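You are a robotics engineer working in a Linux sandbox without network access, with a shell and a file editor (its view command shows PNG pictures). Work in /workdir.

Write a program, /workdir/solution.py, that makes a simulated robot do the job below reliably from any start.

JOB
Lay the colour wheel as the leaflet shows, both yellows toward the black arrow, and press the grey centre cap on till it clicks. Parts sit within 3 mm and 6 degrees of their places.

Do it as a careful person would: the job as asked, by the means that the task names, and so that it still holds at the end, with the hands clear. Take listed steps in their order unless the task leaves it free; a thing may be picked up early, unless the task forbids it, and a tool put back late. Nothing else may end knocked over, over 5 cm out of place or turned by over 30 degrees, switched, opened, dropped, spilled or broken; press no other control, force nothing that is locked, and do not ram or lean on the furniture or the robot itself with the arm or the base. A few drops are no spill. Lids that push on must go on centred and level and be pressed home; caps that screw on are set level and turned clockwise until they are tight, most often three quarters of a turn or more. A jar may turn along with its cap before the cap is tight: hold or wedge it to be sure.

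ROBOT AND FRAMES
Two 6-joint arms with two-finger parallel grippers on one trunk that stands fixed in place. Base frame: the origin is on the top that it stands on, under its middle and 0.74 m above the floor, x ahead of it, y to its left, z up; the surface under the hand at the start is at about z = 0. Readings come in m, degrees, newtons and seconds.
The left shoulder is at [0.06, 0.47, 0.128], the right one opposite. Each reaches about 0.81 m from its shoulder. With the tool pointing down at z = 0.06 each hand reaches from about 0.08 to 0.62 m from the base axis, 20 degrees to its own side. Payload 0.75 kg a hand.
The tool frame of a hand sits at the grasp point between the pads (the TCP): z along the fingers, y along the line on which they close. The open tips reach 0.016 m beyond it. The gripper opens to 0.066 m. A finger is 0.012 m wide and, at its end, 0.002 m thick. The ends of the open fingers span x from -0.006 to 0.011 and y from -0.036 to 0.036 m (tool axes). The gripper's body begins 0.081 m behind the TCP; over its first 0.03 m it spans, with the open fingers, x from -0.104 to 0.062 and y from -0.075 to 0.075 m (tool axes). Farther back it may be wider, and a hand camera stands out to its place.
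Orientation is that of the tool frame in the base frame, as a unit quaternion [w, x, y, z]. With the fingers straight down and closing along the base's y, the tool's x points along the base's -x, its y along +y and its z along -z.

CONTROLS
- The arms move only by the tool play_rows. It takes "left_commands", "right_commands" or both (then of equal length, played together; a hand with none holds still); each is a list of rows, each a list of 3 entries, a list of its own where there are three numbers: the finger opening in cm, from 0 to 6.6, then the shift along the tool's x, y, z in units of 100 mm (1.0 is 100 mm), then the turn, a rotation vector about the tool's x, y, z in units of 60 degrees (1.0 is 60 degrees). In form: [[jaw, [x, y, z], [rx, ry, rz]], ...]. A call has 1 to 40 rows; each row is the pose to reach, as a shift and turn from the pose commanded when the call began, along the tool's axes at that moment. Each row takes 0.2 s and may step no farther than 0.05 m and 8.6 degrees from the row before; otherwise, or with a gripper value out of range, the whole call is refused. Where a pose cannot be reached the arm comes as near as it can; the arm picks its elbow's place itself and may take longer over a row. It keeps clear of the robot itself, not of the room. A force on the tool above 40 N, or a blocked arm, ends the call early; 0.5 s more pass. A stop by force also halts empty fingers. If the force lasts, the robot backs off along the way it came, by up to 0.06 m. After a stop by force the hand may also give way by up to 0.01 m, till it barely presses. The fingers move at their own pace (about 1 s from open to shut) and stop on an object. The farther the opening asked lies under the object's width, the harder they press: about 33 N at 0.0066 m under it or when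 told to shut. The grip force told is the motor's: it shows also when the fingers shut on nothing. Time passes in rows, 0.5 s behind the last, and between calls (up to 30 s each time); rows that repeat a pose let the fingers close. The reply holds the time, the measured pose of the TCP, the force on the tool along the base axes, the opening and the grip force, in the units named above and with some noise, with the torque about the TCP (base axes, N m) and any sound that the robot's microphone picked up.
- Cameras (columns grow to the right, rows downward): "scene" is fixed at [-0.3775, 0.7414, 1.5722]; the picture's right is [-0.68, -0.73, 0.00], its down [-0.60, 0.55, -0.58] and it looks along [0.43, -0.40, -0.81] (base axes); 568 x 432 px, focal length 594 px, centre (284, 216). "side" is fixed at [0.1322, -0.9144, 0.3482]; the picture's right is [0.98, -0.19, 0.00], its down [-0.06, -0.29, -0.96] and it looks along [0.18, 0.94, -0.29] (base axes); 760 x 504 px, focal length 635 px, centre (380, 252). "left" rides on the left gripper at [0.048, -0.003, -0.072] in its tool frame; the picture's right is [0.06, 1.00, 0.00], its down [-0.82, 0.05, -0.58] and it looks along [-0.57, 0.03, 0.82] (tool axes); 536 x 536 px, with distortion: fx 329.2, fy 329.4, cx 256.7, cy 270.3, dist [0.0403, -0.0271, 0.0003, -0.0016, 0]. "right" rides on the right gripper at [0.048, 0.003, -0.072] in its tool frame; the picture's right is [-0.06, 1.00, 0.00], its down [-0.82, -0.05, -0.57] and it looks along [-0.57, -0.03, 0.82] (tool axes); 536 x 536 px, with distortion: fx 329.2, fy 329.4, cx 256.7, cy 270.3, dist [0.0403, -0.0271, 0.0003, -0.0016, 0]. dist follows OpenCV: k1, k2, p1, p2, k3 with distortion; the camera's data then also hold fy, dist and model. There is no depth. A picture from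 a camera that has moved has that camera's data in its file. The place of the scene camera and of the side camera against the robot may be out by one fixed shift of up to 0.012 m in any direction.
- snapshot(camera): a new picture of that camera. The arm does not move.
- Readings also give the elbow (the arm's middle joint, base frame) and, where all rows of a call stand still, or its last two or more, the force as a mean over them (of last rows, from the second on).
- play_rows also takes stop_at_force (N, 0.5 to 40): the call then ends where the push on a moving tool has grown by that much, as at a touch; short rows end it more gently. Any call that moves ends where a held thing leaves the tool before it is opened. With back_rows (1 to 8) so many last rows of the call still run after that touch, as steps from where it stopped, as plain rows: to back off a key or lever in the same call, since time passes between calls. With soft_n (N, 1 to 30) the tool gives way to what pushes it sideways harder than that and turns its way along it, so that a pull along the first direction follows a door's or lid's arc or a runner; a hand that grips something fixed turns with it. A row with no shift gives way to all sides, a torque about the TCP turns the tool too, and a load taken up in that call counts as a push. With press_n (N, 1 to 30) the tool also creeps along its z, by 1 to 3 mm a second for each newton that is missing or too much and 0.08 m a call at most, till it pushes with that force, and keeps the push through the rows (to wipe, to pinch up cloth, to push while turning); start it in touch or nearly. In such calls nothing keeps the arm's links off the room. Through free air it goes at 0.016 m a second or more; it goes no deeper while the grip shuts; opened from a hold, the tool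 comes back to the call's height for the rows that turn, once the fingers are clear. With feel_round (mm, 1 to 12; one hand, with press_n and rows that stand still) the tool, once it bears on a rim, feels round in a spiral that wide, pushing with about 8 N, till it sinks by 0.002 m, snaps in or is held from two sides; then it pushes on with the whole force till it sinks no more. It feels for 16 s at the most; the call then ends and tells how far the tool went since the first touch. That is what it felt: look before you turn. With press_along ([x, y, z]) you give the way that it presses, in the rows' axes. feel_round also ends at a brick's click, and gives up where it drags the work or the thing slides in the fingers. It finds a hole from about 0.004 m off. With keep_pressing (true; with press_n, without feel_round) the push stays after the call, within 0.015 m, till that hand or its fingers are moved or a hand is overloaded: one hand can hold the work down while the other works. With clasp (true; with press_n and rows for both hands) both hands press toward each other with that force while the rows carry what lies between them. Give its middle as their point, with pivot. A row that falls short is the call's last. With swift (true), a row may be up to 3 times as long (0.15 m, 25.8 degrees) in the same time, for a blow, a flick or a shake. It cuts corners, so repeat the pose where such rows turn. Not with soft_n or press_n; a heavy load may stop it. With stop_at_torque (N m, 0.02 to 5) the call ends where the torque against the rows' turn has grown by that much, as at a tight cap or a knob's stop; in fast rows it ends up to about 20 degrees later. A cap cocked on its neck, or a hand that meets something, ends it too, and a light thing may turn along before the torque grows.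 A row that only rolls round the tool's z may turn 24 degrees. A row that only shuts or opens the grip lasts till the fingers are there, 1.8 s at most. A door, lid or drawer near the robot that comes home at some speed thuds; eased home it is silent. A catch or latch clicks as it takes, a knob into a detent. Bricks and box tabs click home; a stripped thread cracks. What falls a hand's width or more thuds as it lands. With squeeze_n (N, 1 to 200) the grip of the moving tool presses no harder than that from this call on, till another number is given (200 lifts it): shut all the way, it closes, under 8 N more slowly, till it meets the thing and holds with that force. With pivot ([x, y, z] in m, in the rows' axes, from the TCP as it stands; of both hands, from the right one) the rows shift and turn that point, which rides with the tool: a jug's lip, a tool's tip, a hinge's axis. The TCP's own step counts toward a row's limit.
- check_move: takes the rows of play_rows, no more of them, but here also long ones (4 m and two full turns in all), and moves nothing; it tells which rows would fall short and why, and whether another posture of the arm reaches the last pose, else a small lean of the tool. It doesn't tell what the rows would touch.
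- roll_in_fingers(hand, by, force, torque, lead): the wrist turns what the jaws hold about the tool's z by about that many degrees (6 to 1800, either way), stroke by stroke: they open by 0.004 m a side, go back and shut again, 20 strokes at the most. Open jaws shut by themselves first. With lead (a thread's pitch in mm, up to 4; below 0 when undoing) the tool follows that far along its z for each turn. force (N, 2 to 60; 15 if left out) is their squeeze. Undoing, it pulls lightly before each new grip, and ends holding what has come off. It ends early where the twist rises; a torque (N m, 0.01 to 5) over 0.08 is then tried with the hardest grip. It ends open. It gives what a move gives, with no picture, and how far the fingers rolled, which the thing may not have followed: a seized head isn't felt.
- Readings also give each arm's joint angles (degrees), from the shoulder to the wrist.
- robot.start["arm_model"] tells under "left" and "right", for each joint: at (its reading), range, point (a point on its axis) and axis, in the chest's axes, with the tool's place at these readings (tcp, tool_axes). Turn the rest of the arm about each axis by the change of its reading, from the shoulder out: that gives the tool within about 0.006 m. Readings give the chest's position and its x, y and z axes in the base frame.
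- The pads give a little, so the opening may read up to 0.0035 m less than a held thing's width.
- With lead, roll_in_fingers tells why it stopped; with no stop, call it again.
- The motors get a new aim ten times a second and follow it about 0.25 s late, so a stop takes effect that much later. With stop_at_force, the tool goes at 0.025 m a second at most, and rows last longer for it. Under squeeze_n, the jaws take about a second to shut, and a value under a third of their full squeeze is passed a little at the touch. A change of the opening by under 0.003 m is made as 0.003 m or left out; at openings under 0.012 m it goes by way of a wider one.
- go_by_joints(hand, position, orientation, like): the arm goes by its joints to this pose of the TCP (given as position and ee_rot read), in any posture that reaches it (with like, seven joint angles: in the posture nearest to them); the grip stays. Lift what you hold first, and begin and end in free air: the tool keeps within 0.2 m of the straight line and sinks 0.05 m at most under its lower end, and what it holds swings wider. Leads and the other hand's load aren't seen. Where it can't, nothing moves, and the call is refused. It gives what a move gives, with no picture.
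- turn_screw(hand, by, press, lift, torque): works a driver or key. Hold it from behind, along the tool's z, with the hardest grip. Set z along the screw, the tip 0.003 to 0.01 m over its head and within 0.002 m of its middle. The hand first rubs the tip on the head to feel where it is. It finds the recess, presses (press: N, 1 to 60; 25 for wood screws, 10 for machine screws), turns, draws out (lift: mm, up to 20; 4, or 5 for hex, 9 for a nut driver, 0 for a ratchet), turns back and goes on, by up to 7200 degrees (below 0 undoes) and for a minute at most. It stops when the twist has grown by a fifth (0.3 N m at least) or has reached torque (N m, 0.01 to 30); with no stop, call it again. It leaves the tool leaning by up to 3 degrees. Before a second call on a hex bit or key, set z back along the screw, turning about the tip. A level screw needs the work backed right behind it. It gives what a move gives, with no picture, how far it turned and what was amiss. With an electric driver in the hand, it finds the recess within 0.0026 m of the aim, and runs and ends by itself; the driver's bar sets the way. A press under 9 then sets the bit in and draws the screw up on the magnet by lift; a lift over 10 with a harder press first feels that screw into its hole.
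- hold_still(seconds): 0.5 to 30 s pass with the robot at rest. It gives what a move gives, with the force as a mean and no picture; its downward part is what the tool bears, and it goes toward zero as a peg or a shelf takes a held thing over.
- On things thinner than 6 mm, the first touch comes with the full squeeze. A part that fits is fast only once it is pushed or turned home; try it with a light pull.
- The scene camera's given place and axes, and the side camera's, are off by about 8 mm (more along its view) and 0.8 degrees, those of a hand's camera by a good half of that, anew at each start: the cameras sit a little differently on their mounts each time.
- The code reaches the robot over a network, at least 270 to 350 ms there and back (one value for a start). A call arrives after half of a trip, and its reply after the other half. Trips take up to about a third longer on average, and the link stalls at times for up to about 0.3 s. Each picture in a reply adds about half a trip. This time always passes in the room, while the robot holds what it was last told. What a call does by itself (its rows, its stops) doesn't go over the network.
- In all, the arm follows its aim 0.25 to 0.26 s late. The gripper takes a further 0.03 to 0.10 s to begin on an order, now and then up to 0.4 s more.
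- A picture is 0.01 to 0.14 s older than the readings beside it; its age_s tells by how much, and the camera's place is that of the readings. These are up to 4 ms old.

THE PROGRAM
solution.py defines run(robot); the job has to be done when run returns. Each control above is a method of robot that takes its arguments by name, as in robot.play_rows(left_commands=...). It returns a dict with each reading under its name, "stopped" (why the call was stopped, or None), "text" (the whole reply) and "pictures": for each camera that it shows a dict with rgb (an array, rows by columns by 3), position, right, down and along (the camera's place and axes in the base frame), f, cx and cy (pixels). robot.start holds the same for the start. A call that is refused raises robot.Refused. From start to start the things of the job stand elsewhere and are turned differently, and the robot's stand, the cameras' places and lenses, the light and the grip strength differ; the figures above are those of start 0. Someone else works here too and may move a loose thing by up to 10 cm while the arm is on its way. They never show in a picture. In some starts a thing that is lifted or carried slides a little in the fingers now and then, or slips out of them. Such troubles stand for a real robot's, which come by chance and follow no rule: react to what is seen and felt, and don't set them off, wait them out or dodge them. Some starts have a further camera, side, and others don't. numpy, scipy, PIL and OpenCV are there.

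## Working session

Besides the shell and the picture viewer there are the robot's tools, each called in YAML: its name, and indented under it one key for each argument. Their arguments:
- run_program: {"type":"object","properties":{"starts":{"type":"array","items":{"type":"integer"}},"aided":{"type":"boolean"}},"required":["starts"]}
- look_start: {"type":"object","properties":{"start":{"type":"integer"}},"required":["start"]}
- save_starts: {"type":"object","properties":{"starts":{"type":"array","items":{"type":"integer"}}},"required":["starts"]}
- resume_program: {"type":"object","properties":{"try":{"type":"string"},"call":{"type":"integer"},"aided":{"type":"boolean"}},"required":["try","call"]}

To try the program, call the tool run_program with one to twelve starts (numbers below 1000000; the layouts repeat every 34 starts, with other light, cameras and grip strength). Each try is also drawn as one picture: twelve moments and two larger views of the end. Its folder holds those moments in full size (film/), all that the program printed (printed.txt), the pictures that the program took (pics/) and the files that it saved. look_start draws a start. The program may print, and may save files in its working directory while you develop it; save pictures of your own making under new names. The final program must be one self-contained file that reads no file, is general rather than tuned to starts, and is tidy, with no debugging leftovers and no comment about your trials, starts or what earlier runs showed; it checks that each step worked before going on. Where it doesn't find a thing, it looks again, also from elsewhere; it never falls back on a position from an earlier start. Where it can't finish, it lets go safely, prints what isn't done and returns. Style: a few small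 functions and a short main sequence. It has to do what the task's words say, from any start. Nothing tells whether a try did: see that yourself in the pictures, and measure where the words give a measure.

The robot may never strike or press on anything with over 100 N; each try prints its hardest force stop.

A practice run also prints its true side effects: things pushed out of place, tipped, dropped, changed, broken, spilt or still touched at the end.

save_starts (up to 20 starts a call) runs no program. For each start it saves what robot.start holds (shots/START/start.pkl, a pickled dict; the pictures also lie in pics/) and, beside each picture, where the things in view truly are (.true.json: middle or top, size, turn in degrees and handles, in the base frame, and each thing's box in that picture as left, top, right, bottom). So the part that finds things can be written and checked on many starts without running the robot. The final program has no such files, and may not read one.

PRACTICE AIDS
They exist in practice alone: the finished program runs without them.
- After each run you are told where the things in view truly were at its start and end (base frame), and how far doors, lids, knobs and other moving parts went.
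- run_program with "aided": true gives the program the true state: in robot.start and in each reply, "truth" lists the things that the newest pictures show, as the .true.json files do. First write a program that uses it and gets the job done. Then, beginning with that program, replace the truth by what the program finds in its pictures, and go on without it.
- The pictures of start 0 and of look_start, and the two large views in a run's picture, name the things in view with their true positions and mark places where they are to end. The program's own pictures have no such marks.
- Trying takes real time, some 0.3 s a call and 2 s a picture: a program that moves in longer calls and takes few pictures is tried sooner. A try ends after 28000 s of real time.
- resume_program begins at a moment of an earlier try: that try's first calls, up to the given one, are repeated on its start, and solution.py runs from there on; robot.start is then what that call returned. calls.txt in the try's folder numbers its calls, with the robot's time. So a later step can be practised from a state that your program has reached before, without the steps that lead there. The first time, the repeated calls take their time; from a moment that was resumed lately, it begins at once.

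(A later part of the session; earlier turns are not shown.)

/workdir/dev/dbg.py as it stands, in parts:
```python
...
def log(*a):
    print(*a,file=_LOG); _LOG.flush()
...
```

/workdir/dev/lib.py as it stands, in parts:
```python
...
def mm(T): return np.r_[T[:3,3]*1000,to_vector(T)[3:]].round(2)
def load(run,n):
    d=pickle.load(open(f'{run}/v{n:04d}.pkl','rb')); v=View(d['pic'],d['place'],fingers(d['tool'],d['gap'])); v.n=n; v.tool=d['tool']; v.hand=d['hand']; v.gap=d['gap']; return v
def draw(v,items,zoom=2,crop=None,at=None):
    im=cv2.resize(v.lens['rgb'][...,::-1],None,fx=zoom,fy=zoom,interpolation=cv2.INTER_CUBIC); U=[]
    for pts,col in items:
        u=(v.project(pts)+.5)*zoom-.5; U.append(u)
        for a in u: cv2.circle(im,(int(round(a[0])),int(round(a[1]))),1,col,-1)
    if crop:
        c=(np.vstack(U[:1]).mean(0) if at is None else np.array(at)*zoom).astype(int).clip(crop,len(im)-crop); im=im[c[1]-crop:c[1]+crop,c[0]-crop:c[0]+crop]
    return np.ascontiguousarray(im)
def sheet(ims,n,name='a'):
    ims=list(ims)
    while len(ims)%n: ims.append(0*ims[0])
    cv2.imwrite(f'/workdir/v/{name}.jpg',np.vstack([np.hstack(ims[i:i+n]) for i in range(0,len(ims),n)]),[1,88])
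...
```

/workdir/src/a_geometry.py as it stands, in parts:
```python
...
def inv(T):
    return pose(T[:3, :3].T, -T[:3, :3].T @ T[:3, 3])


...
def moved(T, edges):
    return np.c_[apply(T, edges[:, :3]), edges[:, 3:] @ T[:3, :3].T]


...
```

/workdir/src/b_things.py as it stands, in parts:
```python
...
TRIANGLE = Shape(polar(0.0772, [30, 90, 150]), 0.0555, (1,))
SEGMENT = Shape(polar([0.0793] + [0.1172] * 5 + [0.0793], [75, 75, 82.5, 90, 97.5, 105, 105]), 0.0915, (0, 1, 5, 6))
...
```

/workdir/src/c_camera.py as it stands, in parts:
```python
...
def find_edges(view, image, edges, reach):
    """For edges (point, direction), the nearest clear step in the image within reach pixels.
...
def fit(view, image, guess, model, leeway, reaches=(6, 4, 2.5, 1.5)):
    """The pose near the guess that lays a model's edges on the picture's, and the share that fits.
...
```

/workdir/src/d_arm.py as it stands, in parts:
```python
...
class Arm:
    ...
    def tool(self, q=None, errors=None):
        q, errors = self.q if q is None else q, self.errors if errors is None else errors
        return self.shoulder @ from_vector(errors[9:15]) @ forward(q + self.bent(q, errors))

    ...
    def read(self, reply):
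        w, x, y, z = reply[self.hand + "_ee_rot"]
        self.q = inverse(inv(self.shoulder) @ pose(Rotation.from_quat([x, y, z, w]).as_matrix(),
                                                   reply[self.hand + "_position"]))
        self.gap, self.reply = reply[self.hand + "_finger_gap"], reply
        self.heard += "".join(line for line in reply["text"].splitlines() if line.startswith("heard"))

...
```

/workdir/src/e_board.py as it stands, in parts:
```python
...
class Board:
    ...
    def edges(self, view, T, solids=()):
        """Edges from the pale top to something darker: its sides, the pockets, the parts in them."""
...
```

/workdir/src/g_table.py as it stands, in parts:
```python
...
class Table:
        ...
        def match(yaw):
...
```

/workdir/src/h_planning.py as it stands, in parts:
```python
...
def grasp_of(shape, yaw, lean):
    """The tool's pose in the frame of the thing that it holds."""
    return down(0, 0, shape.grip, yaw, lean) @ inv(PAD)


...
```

```bash
cd /workdir; cat src/i_handling.py src/j_seating.py src/k_main.py; cat dev/dbg.py dev/t_full.py dev/sum.py dev/show.py dev/lib.py
```

```text
# ---------------------------------------------------------------- picking and carrying

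TIPS = np.array([[x, y, 0.016] for x in (-0.006, 0.011) for y in (-0.036, 0.036)])


class Setback(Exception):
    """A step did not work out."""


def travel(table, arm, T, load=TIPS):
    """Go to a pose by the shortest way on which the hand and its load (tool frame) keep clear."""
    def room(q):
        tool = arm.tool(q)
        points = apply(tool, load)
        beside = np.linalg.norm(points[:, None] - table.obstacles, axis=2).min()
        return min(clearance(tool, table.obstacles) - 0.02, beside - 0.025, points[:, 2].min() - CARRY, 0)

    table.use(arm)
    start, goal = arm.q, arm.joints(T)
    least = min(room(start), room(goal)) - 0.003
    for first, second in sorted(product((0, 0.2, 0.5, 1), repeat=2), key=sum):
        route = [start, drawn_in(start, first), drawn_in(goal, second), goal]
        if all(room(q) > least for a, b in zip(route, route[1:]) for q in short_steps(a, b)):
            break
    arm.play(route[1:] + [goal])


def see_near(view, part, T):
    """The part's pose, if the view shows it near the pose T."""
    lying = tilt_of(T) < 3 and T[2, 3] < 0.009
    around, leeway = (level(T, 0), (0.004, 0.004, 0.5, 4)) if lying else (T, (0.004, 0.006, 5, 4))
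    found = sightings_in(view, [part.shape], around, 0.02, [0] if part.shape is CAP else range(-12, 13, 3), leeway, 0.4)
    found = [s for s in found if s.doubts[part.colour] < min(6, min(s.doubts.values()) + 2.5)]
    return max(found, key=lambda s: s.weight).pose if found else None


class Grip:
    """A part in a hand, and how it sits there (its pose in the tool's frame)."""

    def __init__(self, table, arm, part):
        self.table, self.arm, self.part, self.shape = table, arm, part, part.shape
        self.origin, self.held, arm.heard = part.pose, inv(arm.tool()) @ part.pose, ""
        self.held[1, 3] = 0

    def pose(self):
        return self.arm.tool() @ self.held

    def firm(self):
        return self.arm.jaw == 0 and abs(self.arm.gap - self.shape.width + 0.001) < 0.004

    def look(self):
        view = self.arm.look()
        T, share = best_fit(view, view.contrast, self.pose(), lambda T: self.shape.edges(view, T), self.shape.slack)
        log('   held', view.n, mm(inv(self.pose()) @ T), '%.2f' % share)
        if share < 0.4 or not self.firm():
            raise Setback("it is not seen in the hand")
        self.held = inv(self.arm.tool()) @ T
        return view

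    def see_seat(self):
        """Where the part has to go, from the same picture that shows how it is held."""
        seat = see_board(self.table, self.look(), self.shape.solids(self.pose())) @ self.part.seat
        log('   part in seat', mm(inv(seat) @ self.pose()))
        return seat @ turn(Z, yaw_of(self.pose()) - yaw_of(seat)) if self.shape is CAP else seat

    def slide(self, T, step=0.006):
        self.arm.slide(T @ inv(self.held), step)

    def lift(self):
        self.slide(raised(self.pose()), 0.01)

    def carry(self, T):
        travel(self.table, self.arm, raised(T) @ inv(self.held), apply(self.held, self.shape.body))

    def lay_down(self, T):
        self.carry(T)
        self.slide(shift(z=-0.002) @ T)
        self.release()
        self.part.pose = level(self.part.pose, T[2, 3])

    def release(self):
        self.part.pose, self.table.grip = self.pose(), None
        let_go(self.arm, self.shape)


def see_board(table, view, solids):
    """The board's pose as this view shows it."""
    board = table.board
    T, share = board.follow(view, solids)
    log('   board', mm(inv(board.pose) @ T), '%.2f' % share)
    if share < 0.45:
        raise Setback("the board is not where it was")
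    board.pose = level(T, BOARD_TOP)
    return T


def let_go(arm, shape):
    arm.set_jaw(shape.width + 0.012)
    arm.slide(shift(z=max(0.005, CARRY + 0.02 - arm.tool()[2, 3])) @ arm.tool(), 0.01)
    arm.set_jaw(OPEN)


def pick(table, part, move):
    """Look at the part from close by, go down, shut the fingers and lift it."""
    arm, shape = move.arm, part.shape
    travel(table, arm, raised(part.pose) @ move.grasp)
    view = arm.look()
    seen = see_near(view, part, part.pose)
    if seen is None:
        raise Setback("it is not where it was")
    log('  seen', view.n, mm(inv(part.pose) @ seen), 'abs', mm(seen)[:3])
    part.pose = seen @ turn(Z, yaw_of(part.pose) - yaw_of(seen)) if shape is CAP else seen
    tool = part.pose @ move.grasp
    arm.jaw = shape.width + 0.018
    arm.settle(shift(z=0.032) @ tool)
    for _ in range(3):
        arm.slide(tool)
        if distance(arm.tool(), tool) < 0.0025 and abs(arm.tool()[2, 3] - tool[2, 3]) < 0.0015:
            break
    arm.set_jaw(0)
    log('  gap', arm.gap, arm.reply[arm.hand + '_grasp_force'], mm(inv(part.pose) @ arm.tool() @ inv(move.grasp)))
    grip = table.grip = Grip(table, arm, part)
    if not grip.firm():
        raise Setback("the fingers missed it")
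    grip.lift()
    grip.look()
    return grip


def empty_hands(table):
    """After a setback: lay back what is still held, open the fingers and draw them clear."""
    grip = table.grip
    if grip and grip.firm():
        grip.lift()
        grip.lay_down(grip.origin)
    elif grip:
        grip.release()
    else:
        for arm in table.working:
            let_go(arm, CAP)


# ---------------------------------------------------------------- seating the parts

TILT = 9
PIN_OUT = PIN_TOP - CAP_SEAT


def dipped(seat, corner, back, depth, tilt):
    """A part's pose with one corner low: back from its place, at a depth under the pocket's rim."""
    return seat @ corner @ shift(-back, 0, POCKET_DEPTH - depth) @ turn(Y, tilt) @ inv(corner)


def stands_out(shape, T, seat):
    """How high the highest corner of a part at pose T lies over the pocket's floor."""
    return apply(inv(seat) @ T, at_height(shape.outline, 0))[:, 2].max()


def lies_in(shape, T, seat):
    return distance(T, seat) < 0.003 and stands_out(shape, T, seat) < 0.0045


def ways_in(grip, seat):
    """The corners that may lead, each with its tilt; those that the arm draws toward itself come first."""
    def spare(way):
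        tools = [dipped(seat, way[0], 0, depth, way[1]) @ inv(grip.held) for depth in (0, -0.02)]
        q = np.array([grip.arm.joints(tool) for tool in tools])
        return min(np.minimum(q - LOWEST, HIGHEST - q).min() - 3, 1000 * clearance(tools[0], grip.table.obstacles) - 5,
                   1000 * (apply(tools[0], BODY_CORNERS)[:, 2].min() - seat[2, 3] - Shape.height) - 3)

    toward = unit(grip.arm.shoulder[:3, 3] - seat[:3, 3])
    corners = sorted(grip.shape.corners, key=lambda corner: -(seat @ corner)[:3, 0] @ toward)
    ways = [next((way for way in product([corner], (TILT, 7, 5)) if spare(way) > 0), None) for corner in corners]
    return [way for way in ways if way][:2] or [(corners[0], 4)]


def approach(grip, T, within):
    for _ in range(6):
        grip.slide(T)
        if distance(grip.pose(), T) < within:
            return


def sink(grip, T, low_enough):
    """Lower the part toward pose T by small steps of the shoulder, till it is low enough or rests."""
    arm = grip.arm
    q = arm.joints(T @ inv(grip.held))
    q[1] += 0.5 * friction(q)[1]
    for _ in range(8):
        above = grip.pose()[2, 3] - T[2, 3]
        if above < low_enough:
            return
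        arm.play([q, q])
        q[1] += np.degrees(0.7 * np.clip(above, 0.001, 0.003) / distance(arm.shoulder, T))


def insert(grip, seat, corner, tilt):
    """Dip one corner into the pocket, draw it into the pocket's corner and lay the part flat."""
    arm, off_pin = grip.arm, 0.001 * (grip.shape is KITE)
    arm.settle(dipped(seat @ shift(y=5 * off_pin), corner, 0.003, -0.02, tilt) @ inv(grip.held), 0.0015)
    seat = grip.see_seat()
    def rel(): return mm(inv(seat @ corner) @ grip.pose() @ corner)
    low, inside = (dipped(seat @ shift(y=off_pin), corner, 0.003, depth, tilt) for depth in (-0.004, 0.0025))
    approach(grip, low, 0.0013)
    log('    low', rel())
    sink(grip, inside, 0.0008)
    log('    dip', rel(), 0)
    push = 2.5 * (seat @ corner)[:3, 0]
    sinking = 0.6 + 1.1 * max(0, unit(push) @ unit(seat[:3, 3] - arm.shoulder[:3, 3]))
    arm.wriggle([arm.pushing(dipped(seat, corner, 0.003 * (1 - t), 0.003, tilt), grip.held, t * push)
                 for t in np.linspace(0.25, 2, 8).clip(0, 1)], sinking)
    log('    push', rel())
    arm.wriggle([arm.pushing(dipped(seat, corner, 0, 0.003 + 0.003 * min(1, t), tilt * max(0, 1 - t)), grip.held,
                             push * min(1, 3 - 2 * t) - 2.5 * t * Z) for t in np.linspace(0.1, 1.5, 15)], sinking)
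    log('    level', rel(), arm.reply[arm.hand + '_ft_force'])


def see_seated(table, view, part):
    """Whether the view shows the part flat in its seat; notes where it is seen."""
    shape, guess = part.shape, table.board.pose @ part.seat
    T, share = max((best_fit(view, view.contrast, T, lambda T: shape.edges(view, T), (0.002, 0.003, 3, 3))
                    for T in (guess, part.pose)), key=lambda found: found[1])
    seat = see_board(table, view, shape.solids(T)) @ part.seat
    part.pose = T
    log('RESULT', view.n, part.name, mm(inv(seat) @ T), '%.2f' % share, '%.1f' % (1000 * stands_out(shape, T, seat)))
    return share > 0.5 and lies_in(shape, T, seat)


def put_in(grip, seat):
    """Seat a part in its pocket, let go and check."""
    grip.carry(seat)
    seat = grip.see_seat()
    for k, (corner, tilt) in enumerate(islice(cycle(ways_in(grip, seat)), 5)):
        log('  try', k, 'corner heading', round(wrap(yaw_of(seat @ corner) - grip.arm.q[0])), tilt)
        insert(grip, seat, corner, tilt)
        seat = grip.see_seat()
        log('OUT', grip.part.name, k, stands_out(grip.shape, grip.pose(), seat) < 0.0045, mm(inv(seat) @ grip.pose()))
        if stands_out(grip.shape, grip.pose(), seat) < 0.0045:
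            grip.release()
            grip.part.seated = see_seated(grip.table, grip.arm.look(), grip.part)
            return
        grip.slide(shift(z=0.025) @ grip.pose())
    raise Setback("it does not go into its pocket")


def press_home(grip, seat):
    """Lower the cap, and press ever harder once the pin is in its hole. Tells whether it went home."""
    arm = grip.arm
    for force in (0, 1, 2, 2, 3, 4, 6, 8, 11, 14):
        height = grip.pose()[2, 3] - seat[2, 3]
        if force > 2 and height > PIN_OUT - 0.002:
            return False
        heights = np.linspace(height, max(-0.001, min(height, PIN_OUT) - 0.003), 8)
        with suppress(Stopped):
            arm.wriggle([arm.pushing(seat @ shift(z=z), grip.held, -force * Z) for z in heights], 0.6)
        log('    press', force, mm(inv(seat) @ grip.pose()), arm.heard)
        if "snap" in arm.heard or "click" in arm.heard:
            return True
    seat = grip.see_seat()
    return grip.pose()[2, 3] - seat[2, 3] < 0.0015


def cap_on(grip, seat):
    """Centre the cap over the pin, press it on, let go and check."""
    grip.carry(seat)
    seat = grip.see_seat()
    for _ in range(5):
        grip.arm.settle(seat @ shift(z=PIN_OUT + 0.015) @ inv(grip.held), 0.001)
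        seat = grip.see_seat()
        approach(grip, seat @ shift(z=PIN_OUT + 0.004), 0.0007)
        if press_home(grip, seat):
            grip.part.seated = True
            grip.arm.play([grip.arm.q] * 2)
            grip.release()
            grip.part.seated = see_seated(grip.table, grip.arm.look(), grip.part)
            return
        grip.slide(shift(z=0.015) @ grip.pose())
    raise Setback("it does not go onto the pin")
# ---------------------------------------------------------------- the job

class GiveUp(Exception):
    """The job cannot be finished."""


def survey(table):
    """Find the board, calibrate both arms on it and find the leaflet and the parts."""
    board, sightings, views = table.board, [], []
    for arm in table.arms:
        table.use(arm)
        arm.swing(arm.around(-50, 0.35, 0.28, 10))
        found = (board.pose is not None or find_board(arm, board)) and calibrate(arm, board, bool(sightings))
        if not found:
            raise GiveUp("the board was not found")
        sightings += found
        views += table.look_around(arm)
    turn_to_arrow(board, sightings)
    table.find_leaflet(views)
    table.identify([s for view in views for s in table.on_table(view)])
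    log('board',mm(board.pose),'leaflet',mm(table.leaflet),'missing',[p.name for p in table.parts if p.pose is None])


def check_board(table):
    """Find the board anew, and see from several sides that the seated parts still lie in their seats."""
    board, verdicts = table.board, {part: [] for part in table.board.parts if part.seated}
    arm = min(table.arms, key=lambda arm: distance(arm.shoulder, board.pose))
    table.use(arm)
    arm.rise()
    for q in board_viewpoints(arm, board, 5):
        arm.play([q] * 3)
        view = arm.look()
        T, share = board.search(view, board.pose, 0.12, range(-21, 22, 3))
        log('check', view.n, mm(inv(board.pose) @ T), '%.2f' % share)
        if share > 0.55:
            board.pose = level(T, BOARD_TOP)
            for part, seen in verdicts.items():
                seat, shape = T @ part.seat, part.shape
                if view.shows(apply(seat, shape.top[:, :3])).mean() > 0.85:
                    found, share = best_fit(view, view.contrast, seat, lambda T: shape.edges(view, T), (0.002, 0.003, 3, 3))
                    seen.append(share > 0.5 and lies_in(shape, found, seat))
                    log('     ', part.name, mm(inv(seat) @ found), '%.2f' % share, '%.1f' % (1000 * stands_out(shape, found, seat)), seen[-1])
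    for part, seen in verdicts.items():
        part.seated = 3 * sum(seen) >= len(seen)
        part.pose = board.pose @ part.seat
    log('UNSEAT', [p.name for p in verdicts if not p.seated])
    log('CHECK', {p.name: (int(sum(s)), len(s)) for p, s in verdicts.items() if not s or not all(s)})


def search(table, part):
    """Look for a part: near its last place, on the board, then everywhere and from other sides."""
    last, part.pose = part.pose, None
    arms = table.arms if last is None else sorted(table.arms, key=lambda arm: distance(arm.shoulder, last))
    for arm, aside, near in [(arms[0], 0, last)] + [(arm, aside, None) for aside in (20, -25) for arm in arms]:
        views = table.look_around(arm, aside, near)
        table.identify([s for view in views for s in table.on_table(view) + table.on_board(view, part.shape)])
        log('search', part.name, arm.hand, aside, views[0].n, views[-1].n, part.pose is not None and mm(part.pose))
        if part.pose is not None:
            return
    raise GiveUp(f"the {part.name} was not found")


def move_once(table, part):
    """Take the part to its seat, or to a place where it can be grasped better."""
    move = plan(table, part)
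    if move is None:
        raise GiveUp(f"the {part.name} is out of reach")
    log(part.name, move.arm.hand, move.final, mm(move.grasp)[3:], move.arm.joints(move.goal @ move.grasp).round())
    grip = pick(table, part, move)
    if not move.final:
        grip.lay_down(move.goal)
    elif part.shape is CAP:
        cap_on(grip, move.goal)
    else:
        put_in(grip, move.goal)


def lay(table, part):
    """Move the part till it is seated; after a setback, take stock first."""
    troubled = False
    for _ in range(12):
        try:
            if troubled:
                empty_hands(table)
                check_board(table)
            if not part.seated and (troubled or part.pose is None):
                search(table, part)
            if not part.seated:
                move_once(table, part)
            if part.seated:
                return
            troubled = False
        except (Setback, Stopped) as trouble:
            print(f"The {part.name} needs another try: {trouble}")
            log('FAIL', part.name, repr(trouble), _NV[0], [a.heard for a in table.arms])
            troubled, part.setbacks = True, part.setbacks + 1
    raise GiveUp(f"the {part.name} could not be seated")


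def complete(table, parts):
    """Lay these parts in their order, till a look from all sides shows them all seated."""
    for _ in range(4):
        for part in parts:
            if not part.seated:
                lay(table, part)
        check_board(table)
        if all(part.seated for part in parts):
            return
    raise GiveUp("parts keep coming out of their seats")


def run(robot):
    table = Table(robot)
    try:
        survey(table)
        for parts in accumulate(table.steps):
            complete(table, parts)
    except (GiveUp, Stopped, robot.Refused) as reason:
        print(f"Stopped: {reason}. Not done:", ", ".join(part.name for part in table.loose()))
        with suppress(Stopped, robot.Refused):
            empty_hands(table)
    with suppress(Stopped, robot.Refused):
        table.use(None)

# ---- debug
import pickle as _pk, sys as _sys, time as _time, os as _os
np.set_printoptions(precision=2,suppress=True,linewidth=200)
_LOG=open('log.txt','w')
def log(*a):
    print(*a,file=_LOG); _LOG.flush()
def mm(T): return np.r_[T[:3,3]*1000,to_vector(T)[3:]].round(2)
_NV=[0]
_look=Arm.look
def _look2(self):
    v=_look(self); v.n=_NV[0]; _NV[0]+=1; v.q=self.q.copy(); v.hand=self.hand; v.gap=self.gap; v.tool=self.tool()
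    _pk.dump(dict(pic=v.lens,place=v.place,tool=v.tool,gap=v.gap,q=v.q,hand=v.hand),open('v%04d.pkl'%v.n,'wb'))
    return v
Arm.look=_look2
_T=[0.0]
class _Timed:
    def __init__(s,r): s._r=r; s.start=r.start; s.Refused=r.Refused
    def __getattr__(s,k):
        f=getattr(s._r,k)
        def g(**a):
            out=f(**a); _T[0]=out.get('time_s',_T[0]) if isinstance(out,dict) else _T[0]; _T.append(1); return out
        return g
_table_init=Table.__init__
def _table_init2(self,robot): _table_init(self,robot if isinstance(robot,_Timed) else _Timed(robot))
Table.__init__=_table_init2
def save_state(t):
    d=dict(arms=[{k:v for k,v in a.__dict__.items() if k not in('robot','reply')}|dict(reply={k:v for k,v in a.reply.items() if k not in ('pictures','truth')}) for a in t.arms],
           parts=[(p.pose,p.seated) for p in t.parts],version=2,board=t.board.pose,leaflet=t.leaflet,obstacles=t.obstacles,working=[t.arms.index(a) for a in t.working],nv=_NV[0],calls=len(_T)-1)
    _pk.dump(d,open('state%04d.pkl'%(len(_T)-1),'wb')); return len(_T)-1
_lay=lay
def lay(table,part):
    log('== state',save_state(table),part.name); return _lay(table,part)
def restore(robot):
    import base64,zlib
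    d=_pk.loads(zlib.decompress(base64.b64decode(_BLOB))); robot=_Timed(robot)
    init=Arm.__init__; it=iter(d['arms'])
    def fake(s,r,h): s.heard=''; s.__dict__.update(next(it)); s.robot=r
    Arm.__init__=fake; t=Table(robot); Arm.__init__=init
    for p,(T,s) in zip(t.parts,d['parts']): p.pose,p.seated=T,s
    t.board.pose,t.leaflet,t.obstacles=d['board'],d['leaflet'],d['obstacles']; t.working=[t.arms[i] for i in d['working']]
    _NV[0]=d['nv']; _T.extend([1]*d['calls']); return t
_run=run
def run(robot):
    t0=_time.time(); _run(robot); log('END', _T[0], len(_T), round(_time.time()-t0), round(_time.process_time()), __import__('resource').getrusage(0).ru_maxrss//1024)
_survey=survey
def survey(table):
    _survey(table)
    tr={t['name']:t for t in table.arms[0].robot.start.get('truth',[])}
    log('WRONG',[(p.name,round(1000*np.linalg.norm(p.pose[:2,3]-tr[p.name]['centre'][:2]))) for p in table.parts if p.name in tr and p.pose is not None and np.linalg.norm(p.pose[:2,3]-tr[p.name]['centre'][:2])>.035])
import sys,glob,re
for d in sorted(glob.glob('/workdir/runs/%s*'%sys.argv[1])):
    try: L=open(d+'/log.txt').read().split('\n')
    except: continue
    outs=[l.split() for l in L if l.startswith('OUT')]
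    print(d[14:], 'ins %d/%d'%(sum(o[4]=='True' for o in outs),len(outs)), 'relays',sum(bool(re.match(r'\w+ \w+ (left|right) False',l)) for l in L), [l for l in L if l.startswith('END')])
    seen={}
    for l in L:
        if l.startswith(('FAIL','WRONG','STOP','UNSEAT')) and not l.endswith(('[]','{}')) or ('missing' in l and not l.endswith('[]')):
            k=re.sub(r'\d+','',l)[:60]; seen[k]=seen.get(k,0)+1
            if seen[k]<=2: print('   ',re.sub(r'.*missing','missing',l)[:170])
exec(open('/workdir/dev/lib.py').read())
run=glob.glob('/workdir/runs/'+sys.argv[1])[0]; ims=[]
for n in sys.argv[2:]:
    v=load(run,int(n)); im=np.ascontiguousarray(v.lens['rgb'][...,::-1]); cv2.putText(im,n,(5,20),0,.7,(255,255,255),2); ims.append(im)
sheet(ims,min(3,len(ims)))
import glob,pickle,sys,time
for f in sorted(glob.glob('/workdir/src/[a-y]_*.py')): exec(compile(open(f).read(),f,'exec'))
np.set_printoptions(precision=2,suppress=True,linewidth=200)
def mm(T): return np.r_[T[:3,3]*1000,to_vector(T)[3:]].round(2)
def load(run,n):
    d=pickle.load(open(f'{run}/v{n:04d}.pkl','rb')); v=View(d['pic'],d['place'],fingers(d['tool'],d['gap'])); v.n=n; v.tool=d['tool']; v.hand=d['hand']; v.gap=d['gap']; return v
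def draw(v,items,zoom=2,crop=None,at=None):
    im=cv2.resize(v.lens['rgb'][...,::-1],None,fx=zoom,fy=zoom,interpolation=cv2.INTER_CUBIC); U=[]
    for pts,col in items:
        u=(v.project(pts)+.5)*zoom-.5; U.append(u)
        for a in u: cv2.circle(im,(int(round(a[0])),int(round(a[1]))),1,col,-1)
    if crop:
        c=(np.vstack(U[:1]).mean(0) if at is None else np.array(at)*zoom).astype(int).clip(crop,len(im)-crop); im=im[c[1]-crop:c[1]+crop,c[0]-crop:c[0]+crop]
    return np.ascontiguousarray(im)
def sheet(ims,n,name='a'):
    ims=list(ims)
    while len(ims)%n: ims.append(0*ims[0])
    cv2.imwrite(f'/workdir/v/{name}.jpg',np.vstack([np.hstack(ims[i:i+n]) for i in range(0,len(ims),n)]),[1,88])
def state(run,view):
    "table as saved last before this view"
    best=None
    for f in sorted(glob.glob(run+'/state*.pkl')):
        d=pickle.load(open(f,'rb'))
        if d['nv']<=view: best=d
    t=Table.__new__(Table); t.steps=list_steps(); t.parts=sum(t.steps,[]); t.board=Board(t.parts[:-1]); t.board.pose=best['board']; t.leaflet=best['leaflet']; t.obstacles=best['obstacles']
    for p,(T,s) in zip(t.parts,best['parts']): p.pose,p.seated=T,s
    t.arms=[]
    for a in best['arms']: arm=Arm.__new__(Arm); arm.__dict__.update(a); t.arms.append(arm)
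    return t
def log(*a): print(*a)
def part(t,name): return next(p for p in t.parts if p.name==name)
```

```bash
cd /workdir; python3 dev/sum.py 034; grep -n -B12 -A8 "FAIL" runs/034_start42/log.txt | cut -c1-170 | head -50; grep -n -B8 -A5 "FAIL" runs/034_start44/log.txt | cut -c1-170 | head -40
```

```text
034_start40 ins 18/18 relays 2 ['END 1608.2 736 847 111 241']
    FAIL scarlet segment Setback('the fingers missed it') 115 ['', '']
034_start42 ins 18/21 relays 8 ['END 1930.6 865 954 122 241']
    FAIL indigo segment Setback('it is not seen in the hand') 155 ['', '']
034_start43 ins 18/18 relays 7 ['END 1732.9 764 844 100 234']
034_start44 ins 18/19 relays 5 ['END 1800.6 816 903 119 240']
    FAIL green triangle Setback('it is not seen in the hand') 88 ['', '']
034_start45 ins 18/19 relays 5 ['END 1681.1 767 870 112 241']
034_start46 ins 18/20 relays 7 ['END 1717.3 810 869 110 241']
034_start47 ins 19/19 relays 4 ['END 1628.4 751 859 108 240']
034_start49 ins 18/23 relays 6 ['END 1921.8 898 951 119 241']
    FAIL lime segment Setback('it does not go into its pocket') 183 ['', '']
372-   board [ 0.06 -0.29  0.82  0.18 -0.05 -0.06] 0.77
373-   part in seat [ 0.9   0.41  4.64  0.69  0.61 -1.01]
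374-OUT indigo segment 1 False [ 0.9   0.41  4.64  0.69  0.61 -1.01]
375-  try 2 corner heading 154 9
376-   held 153 [ 0.5  -0.64  0.11  0.14 -0.03  0.66] 0.50
377-   board [ 0.06 -0.04  0.43 -0.    0.06  0.03] 0.78
378-   part in seat [ 3.84  1.78 31.    7.18 -5.11  0.64]
379-    low [-2.66 -0.2  10.66 -0.03  9.    0.1 ]
380-    dip [-3.77 -1.44  2.86 -0.28  9.03  0.06] 0
381-    push [-1.28 -1.23  2.26  0.06  9.   -0.02]
382-    level [-0.72 -4.24  5.06 -0.43  0.28 -0.22] [-4.4, -3.7, 4.6]
383-   held 154 [-0.38 -0.1  -0.39 -0.23 -0.09  0.65] 0.38
384:FAIL indigo segment Setback('it is not seen in the hand') 155 ['', '']
385-check 155 [-0.29 -0.4  -0.1   0.32 -0.07 -0.18] 0.72
386-      yellow kite [-0.11  0.63 -0.32  1.53  0.2   0.12] 0.98 0.6 True
387-      red kite [-0.63 -0.28  2.43  1.09 -0.68 -0.35] 0.98 3.1 True
388-      orange triangle [-0.92  2.93 -6.39  1.68 -0.46  0.02] 0.91 -5.8 False
389-      green triangle [-0.08  0.12  1.05 -0.68  0.39  0.31] 0.73 1.6 True
390-      yellow segment [-0.53 -0.26  1.18  0.15  0.22 -0.55] 0.86 1.3 True
391-      orange segment [-1.21  0.63 -0.01  0.44  0.96  0.46] 0.83 0.6 True
392-      scarlet segment [-1.07  0.53 -0.43  1.19  0.67 -0.2 ] 0.80 0.3 True
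122-   held 86 [ 0.01  0.03  0.03  0.03 -0.12  0.01] 0.97
123-   board [-1.04  0.63  0.51  0.06 -0.06  0.05] 0.76
124-   part in seat [-1.11 -2.16 29.7  -8.82  0.22  0.05]
125-    low [-2.5  -0.35  9.13 -0.05  8.8   0.06]
126-    dip [-2.48 -0.86  1.13 -0.06  8.81  0.12] 0
127-    push [-0.68 -2.07  1.16 -0.26  9.19 -0.19]
128-    level [ 0.61 -3.47 -3.1  -0.36  0.21 -0.21] [4.7, 4.6, 2.2]
129-   held 87 [-0.52 -0.06 -0.27  0.33  0.01  0.28] 0.21
130:FAIL green triangle Setback('it is not seen in the hand') 88 ['', '']
131-check 88 [ 0.76 -0.97 -0.63 -0.11 -0.14 -0.08] 0.87
132-      yellow kite [ 0.09 -0.02  1.72  0.69 -0.09  0.29] 0.73 2.1 True
133-      red kite [ 0.27  0.49  1.88  0.56  0.09 -0.19] 0.88 2.2 True
134-      orange triangle [-0.43 -0.01  1.18  0.12  0.2   0.03] 0.73 1.4 True
135-check 89 [0.38 0.04 0.28 0.03 0.03 0.05] 0.92
```

```bash
cd /workdir; cat > /tmp/s.py <<'E'
exec(open('/workdir/dev/lib.py').read())
ims=[]
for r,ns in (('034_start42',(151,153,154)),('034_start44',(86,87,89))):
    for n in ns:
        v=load('/workdir/runs/'+r,n); im=np.ascontiguousarray(v.lens['rgb'][...,::-1]); cv2.putText(im,str(n),(5,20),0,.7,(255,255,255),2); ims.append(im)
sheet(ims,3)
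E
python3 /tmp/s.py
```

```text
(no output)
```

View /workdir/v/a.jpg

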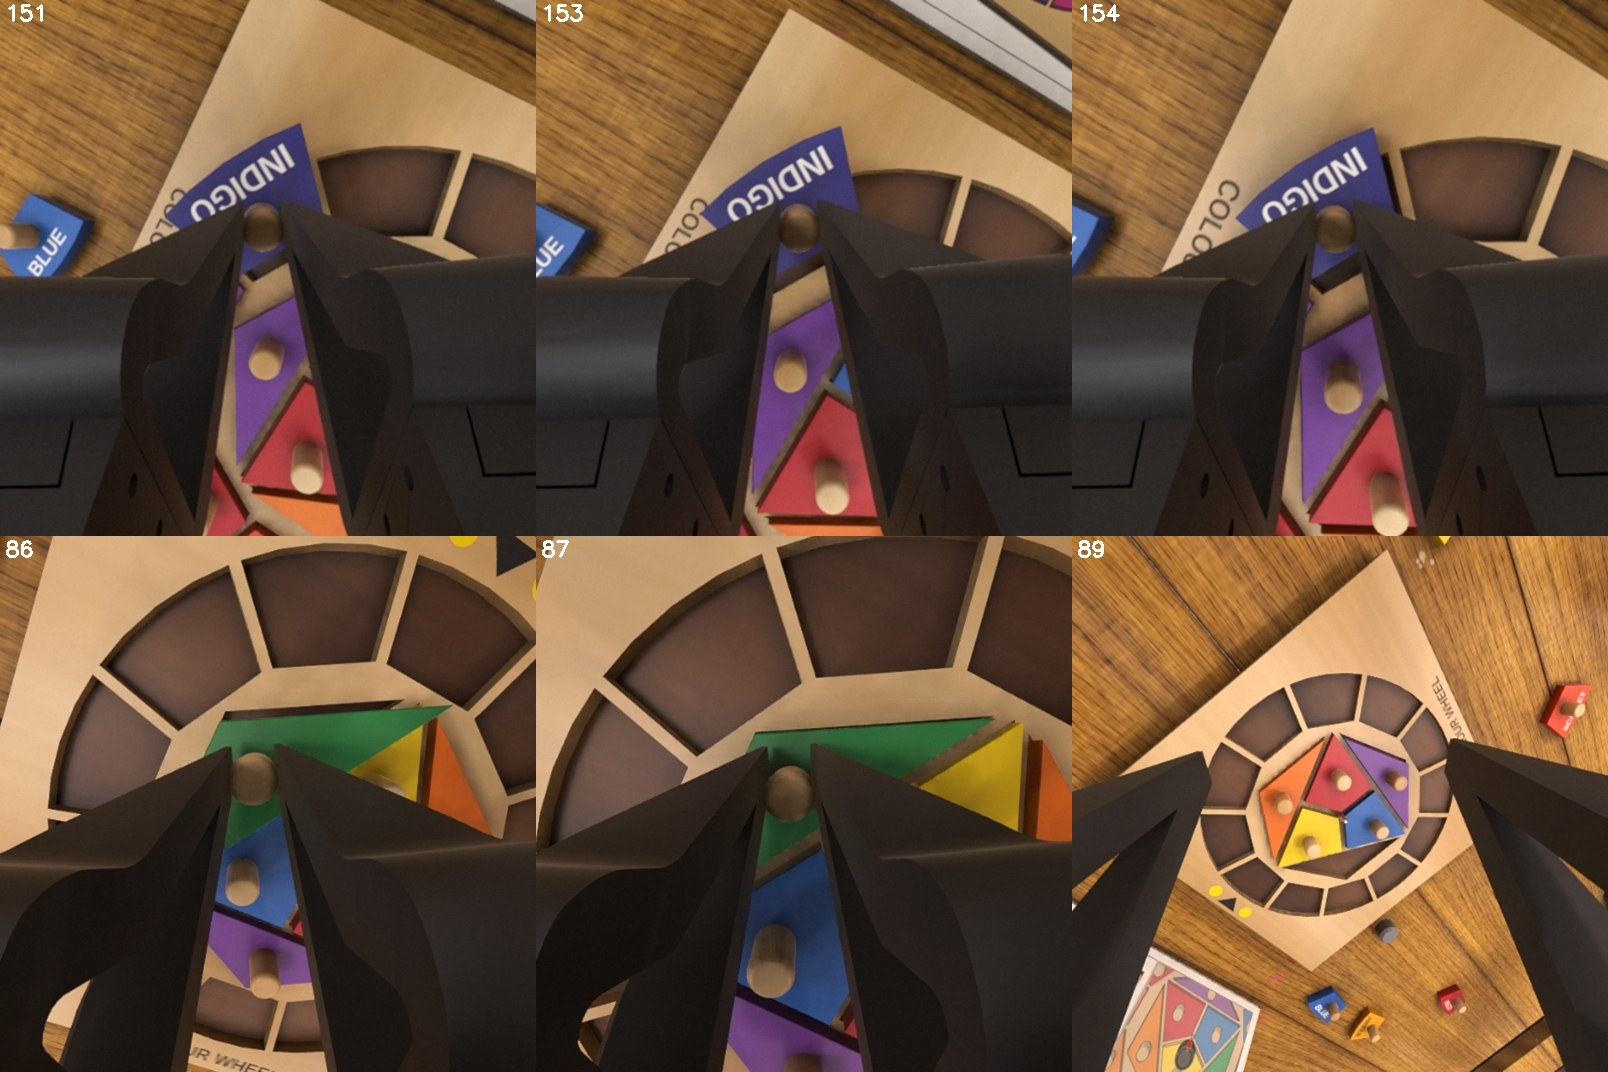

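```bash
cd /workdir; grep -n "held 1[45]" runs/034_start42/log.txt | cut -c1-120; cat > /tmp/s.py <<'E'
exec(open('/workdir/dev/lib.py').read())
ims=[]
for r,n,shape in (('034_start42',151,SEGMENT),('034_start42',154,SEGMENT),('034_start44',87,TRIANGLE)):
    v=load('/workdir/runs/'+r,n)
    # search held pose
    best=(0,None)
    for yaw in range(0,360,15):
      for lean in (0,8,-8,16):
        T=v.tool@inv(grasp_of(shape,yaw,lean))
        F,s=fit(v,v.contrast,T,lambda T:shape.edges(v,T),(0.003,0.003,3,5),(12,7,4,2.5,2,1.5))
        if s>best[0]: best=s,F,yaw,lean,T
    print(n,best[0],best[2:4],mm(inv(best[4])@best[1]))
    T=best[1]; e=moved(T,shape.edges(v,T)); st,no,fo=find_edges(v,v.contrast,e,1.5)
    ims.append(draw(v,[(e[:,:3],(0,255,0)),(e[~fo,:3],(0,0,255))],3,400))
sheet(ims,3)
E
python3 /tmp/s.py
```

```text
325:   held 141 [-0.17 -0.79 -0.27 -0.01  0.14  0.09] 0.90
326:   held 142 [-0.15  0.05  0.19  0.05  0.24  0.13] 0.88
330:   held 143 [ 0.06  0.08 -0.39 -0.08 -0.05 -0.18] 0.92
337:   held 144 [ 0.1   0.34 -1.04  0.72 -0.2   1.25] 0.94
347:   held 147 [-1.18 -1.5  -1.42 -0.11  0.21 -1.67] 0.79
348:   held 148 [ 0.04 -0.02 -0.81 -0.09  0.16 -0.13] 0.82
352:   held 149 [-0.72 -0.87 -0.87 -0.66  0.58 -0.51] 0.75
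359:   held 150 [-0.6  -0.92 -0.33  0.18 -0.22  0.46] 0.49
364:   held 151 [ 0.5  -0.1   0.02 -0.35  0.03 -0.53] 0.46
371:   held 152 [-0.16 -0.47 -0.7  -0.12  0.12 -0.73] 0.53
376:   held 153 [ 0.5  -0.64  0.11  0.14 -0.03  0.66] 0.50
383:   held 154 [-0.38 -0.1  -0.39 -0.23 -0.09  0.65] 0.38
151 0.9666666666666667 (240, 16) [-1.88 -1.44 -6.35  0.05  2.19 -0.29]
154 0.7666666666666667 (240, 16) [-2.31 -2.3  -4.02 -0.68 -0.82 -1.4 ]
87 0.375 (315, 16) [-0.24 -0.55  2.05  0.57  0.75 -1.45]
```

View /workdir/v/a.jpg

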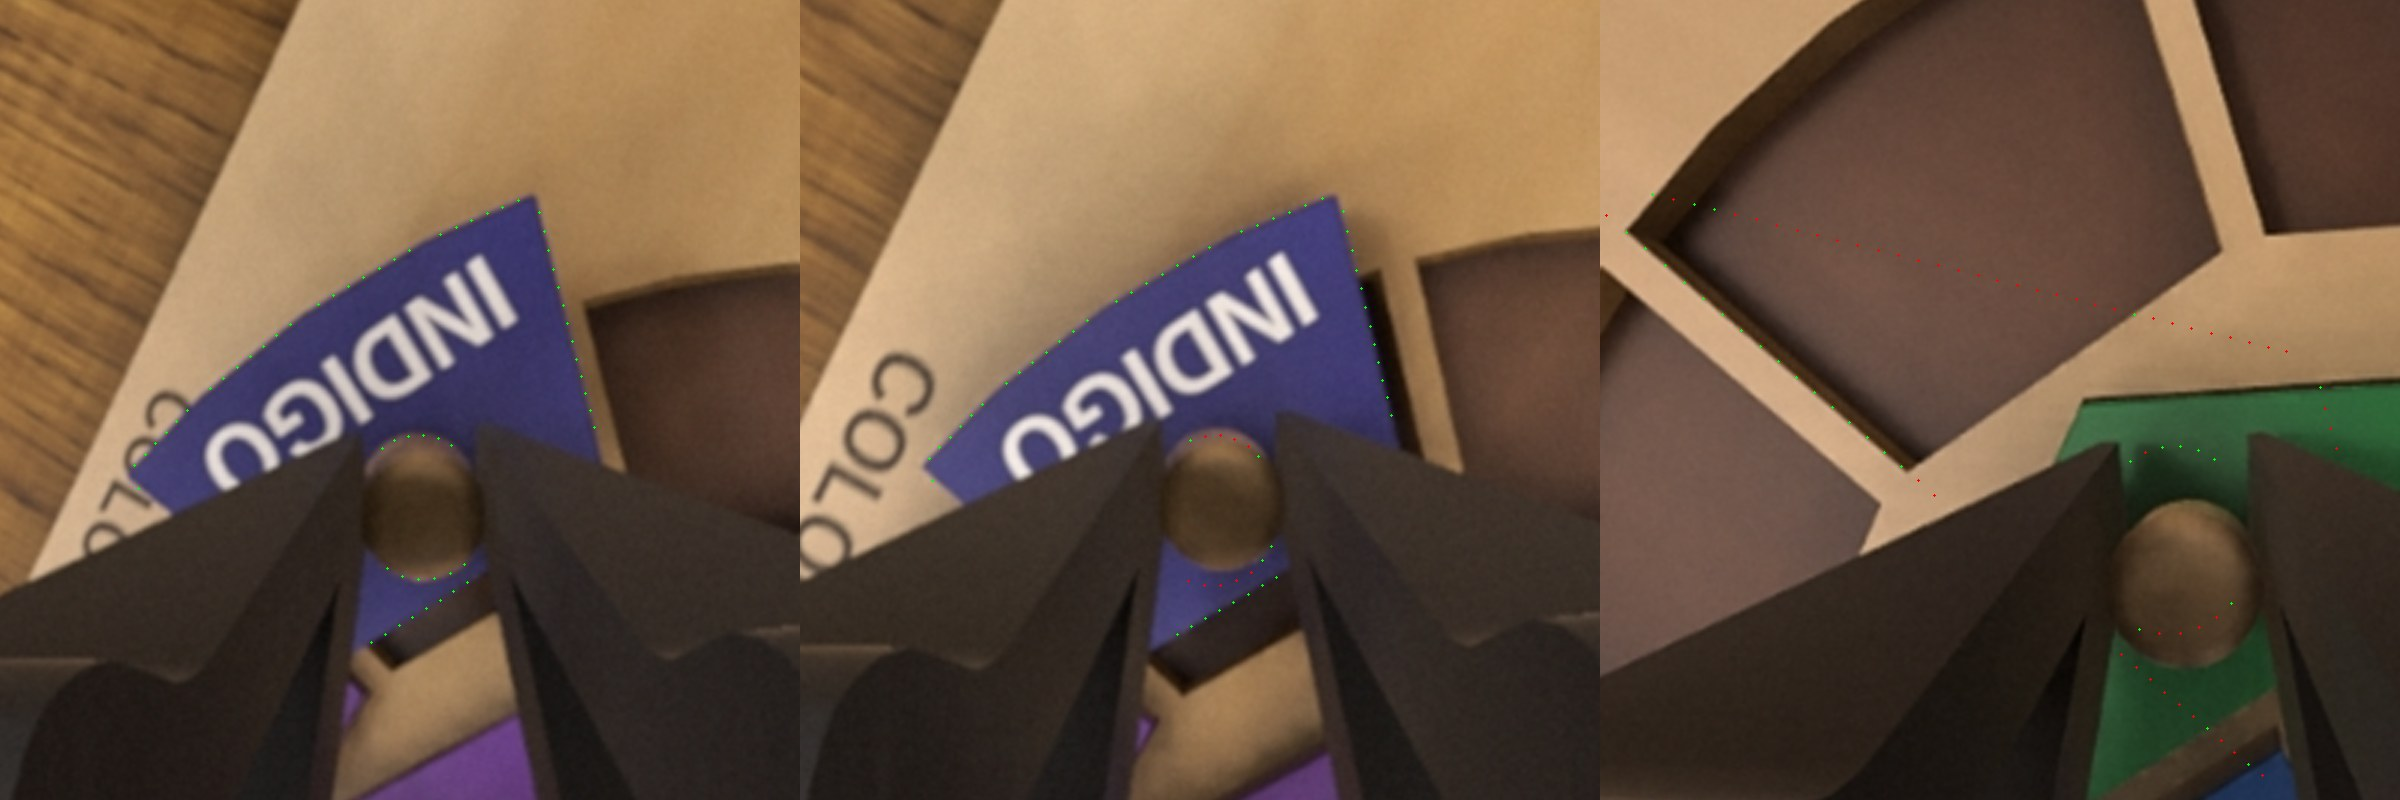

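```bash
cd /workdir; cat > dev/held.py <<'E'
import glob,re,sys,numpy as np
S=[];low=[]
for d in sorted(sum([glob.glob('/workdir/runs/%s*'%a) for a in sys.argv[1:]],[])):
    try: L=open(d+'/log.txt').read().split('\n')
    except: continue
    name=None
    for l in L:
        m=re.match(r'(\w+ \w+) (left|right) (True|False)',l)
        if m: name=m.group(1)
        m=re.match(r'   held (\d+) \[(.*)\] ([\d.]+)',l)
        if m:
            s=float(m.group(3)); S.append(s); v=np.array(m.group(2).split(),float)
            if s<0.62: low.append((d[14:],int(m.group(1)),name,s))
S=np.array(S); print(len(S),np.histogram(S,[0,.4,.5,.6,.7,.8,.9,1.01])[0])
for l in low: print(l)
E
python3 dev/held.py 028 033 034 | head -70
```

```text
1258 [  2   7  21  57 147 261 763]
('028_start34', 157, 'amber segment', 0.47)
('033_start39', 95, 'violet triangle', 0.55)
('033_start41', 91, 'green triangle', 0.41)
('033_start48', 147, 'blue segment', 0.51)
('033_start48', 148, 'blue segment', 0.51)
('033_start48', 149, 'blue segment', 0.57)
('034_start40', 84, 'green triangle', 0.56)
('034_start40', 109, 'orange segment', 0.48)
('034_start40', 159, 'blue segment', 0.59)
('034_start42', 150, 'indigo segment', 0.49)
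('034_start42', 151, 'indigo segment', 0.46)
('034_start42', 152, 'indigo segment', 0.53)
('034_start42', 153, 'indigo segment', 0.5)
('034_start42', 154, 'indigo segment', 0.38)
('034_start44', 87, 'green triangle', 0.21)
('034_start46', 66, 'blue kite', 0.57)
('034_start46', 67, 'blue kite', 0.6)
('034_start46', 68, 'blue kite', 0.6)
('034_start46', 69, 'blue kite', 0.56)
('034_start46', 70, 'blue kite', 0.47)
('034_start46', 71, 'blue kite', 0.55)
('034_start46', 72, 'blue kite', 0.6)
('034_start46', 73, 'blue kite', 0.59)
('034_start46', 81, 'orange triangle', 0.53)
('034_start46', 112, 'amber segment', 0.45)
('034_start46', 157, 'blue segment', 0.51)
('034_start46', 158, 'blue segment', 0.55)
('034_start46', 159, 'blue segment', 0.53)
('034_start46', 171, 'green segment', 0.55)
('034_start46', 172, 'green segment', 0.51)
('034_start46', 173, 'green segment', 0.54)
('034_start47', 120, 'orange segment', 0.51)
('034_start47', 164, 'teal segment', 0.6)
('034_start49', 59, 'yellow kite', 0.57)
('034_start49', 124, 'scarlet segment', 0.61)
```

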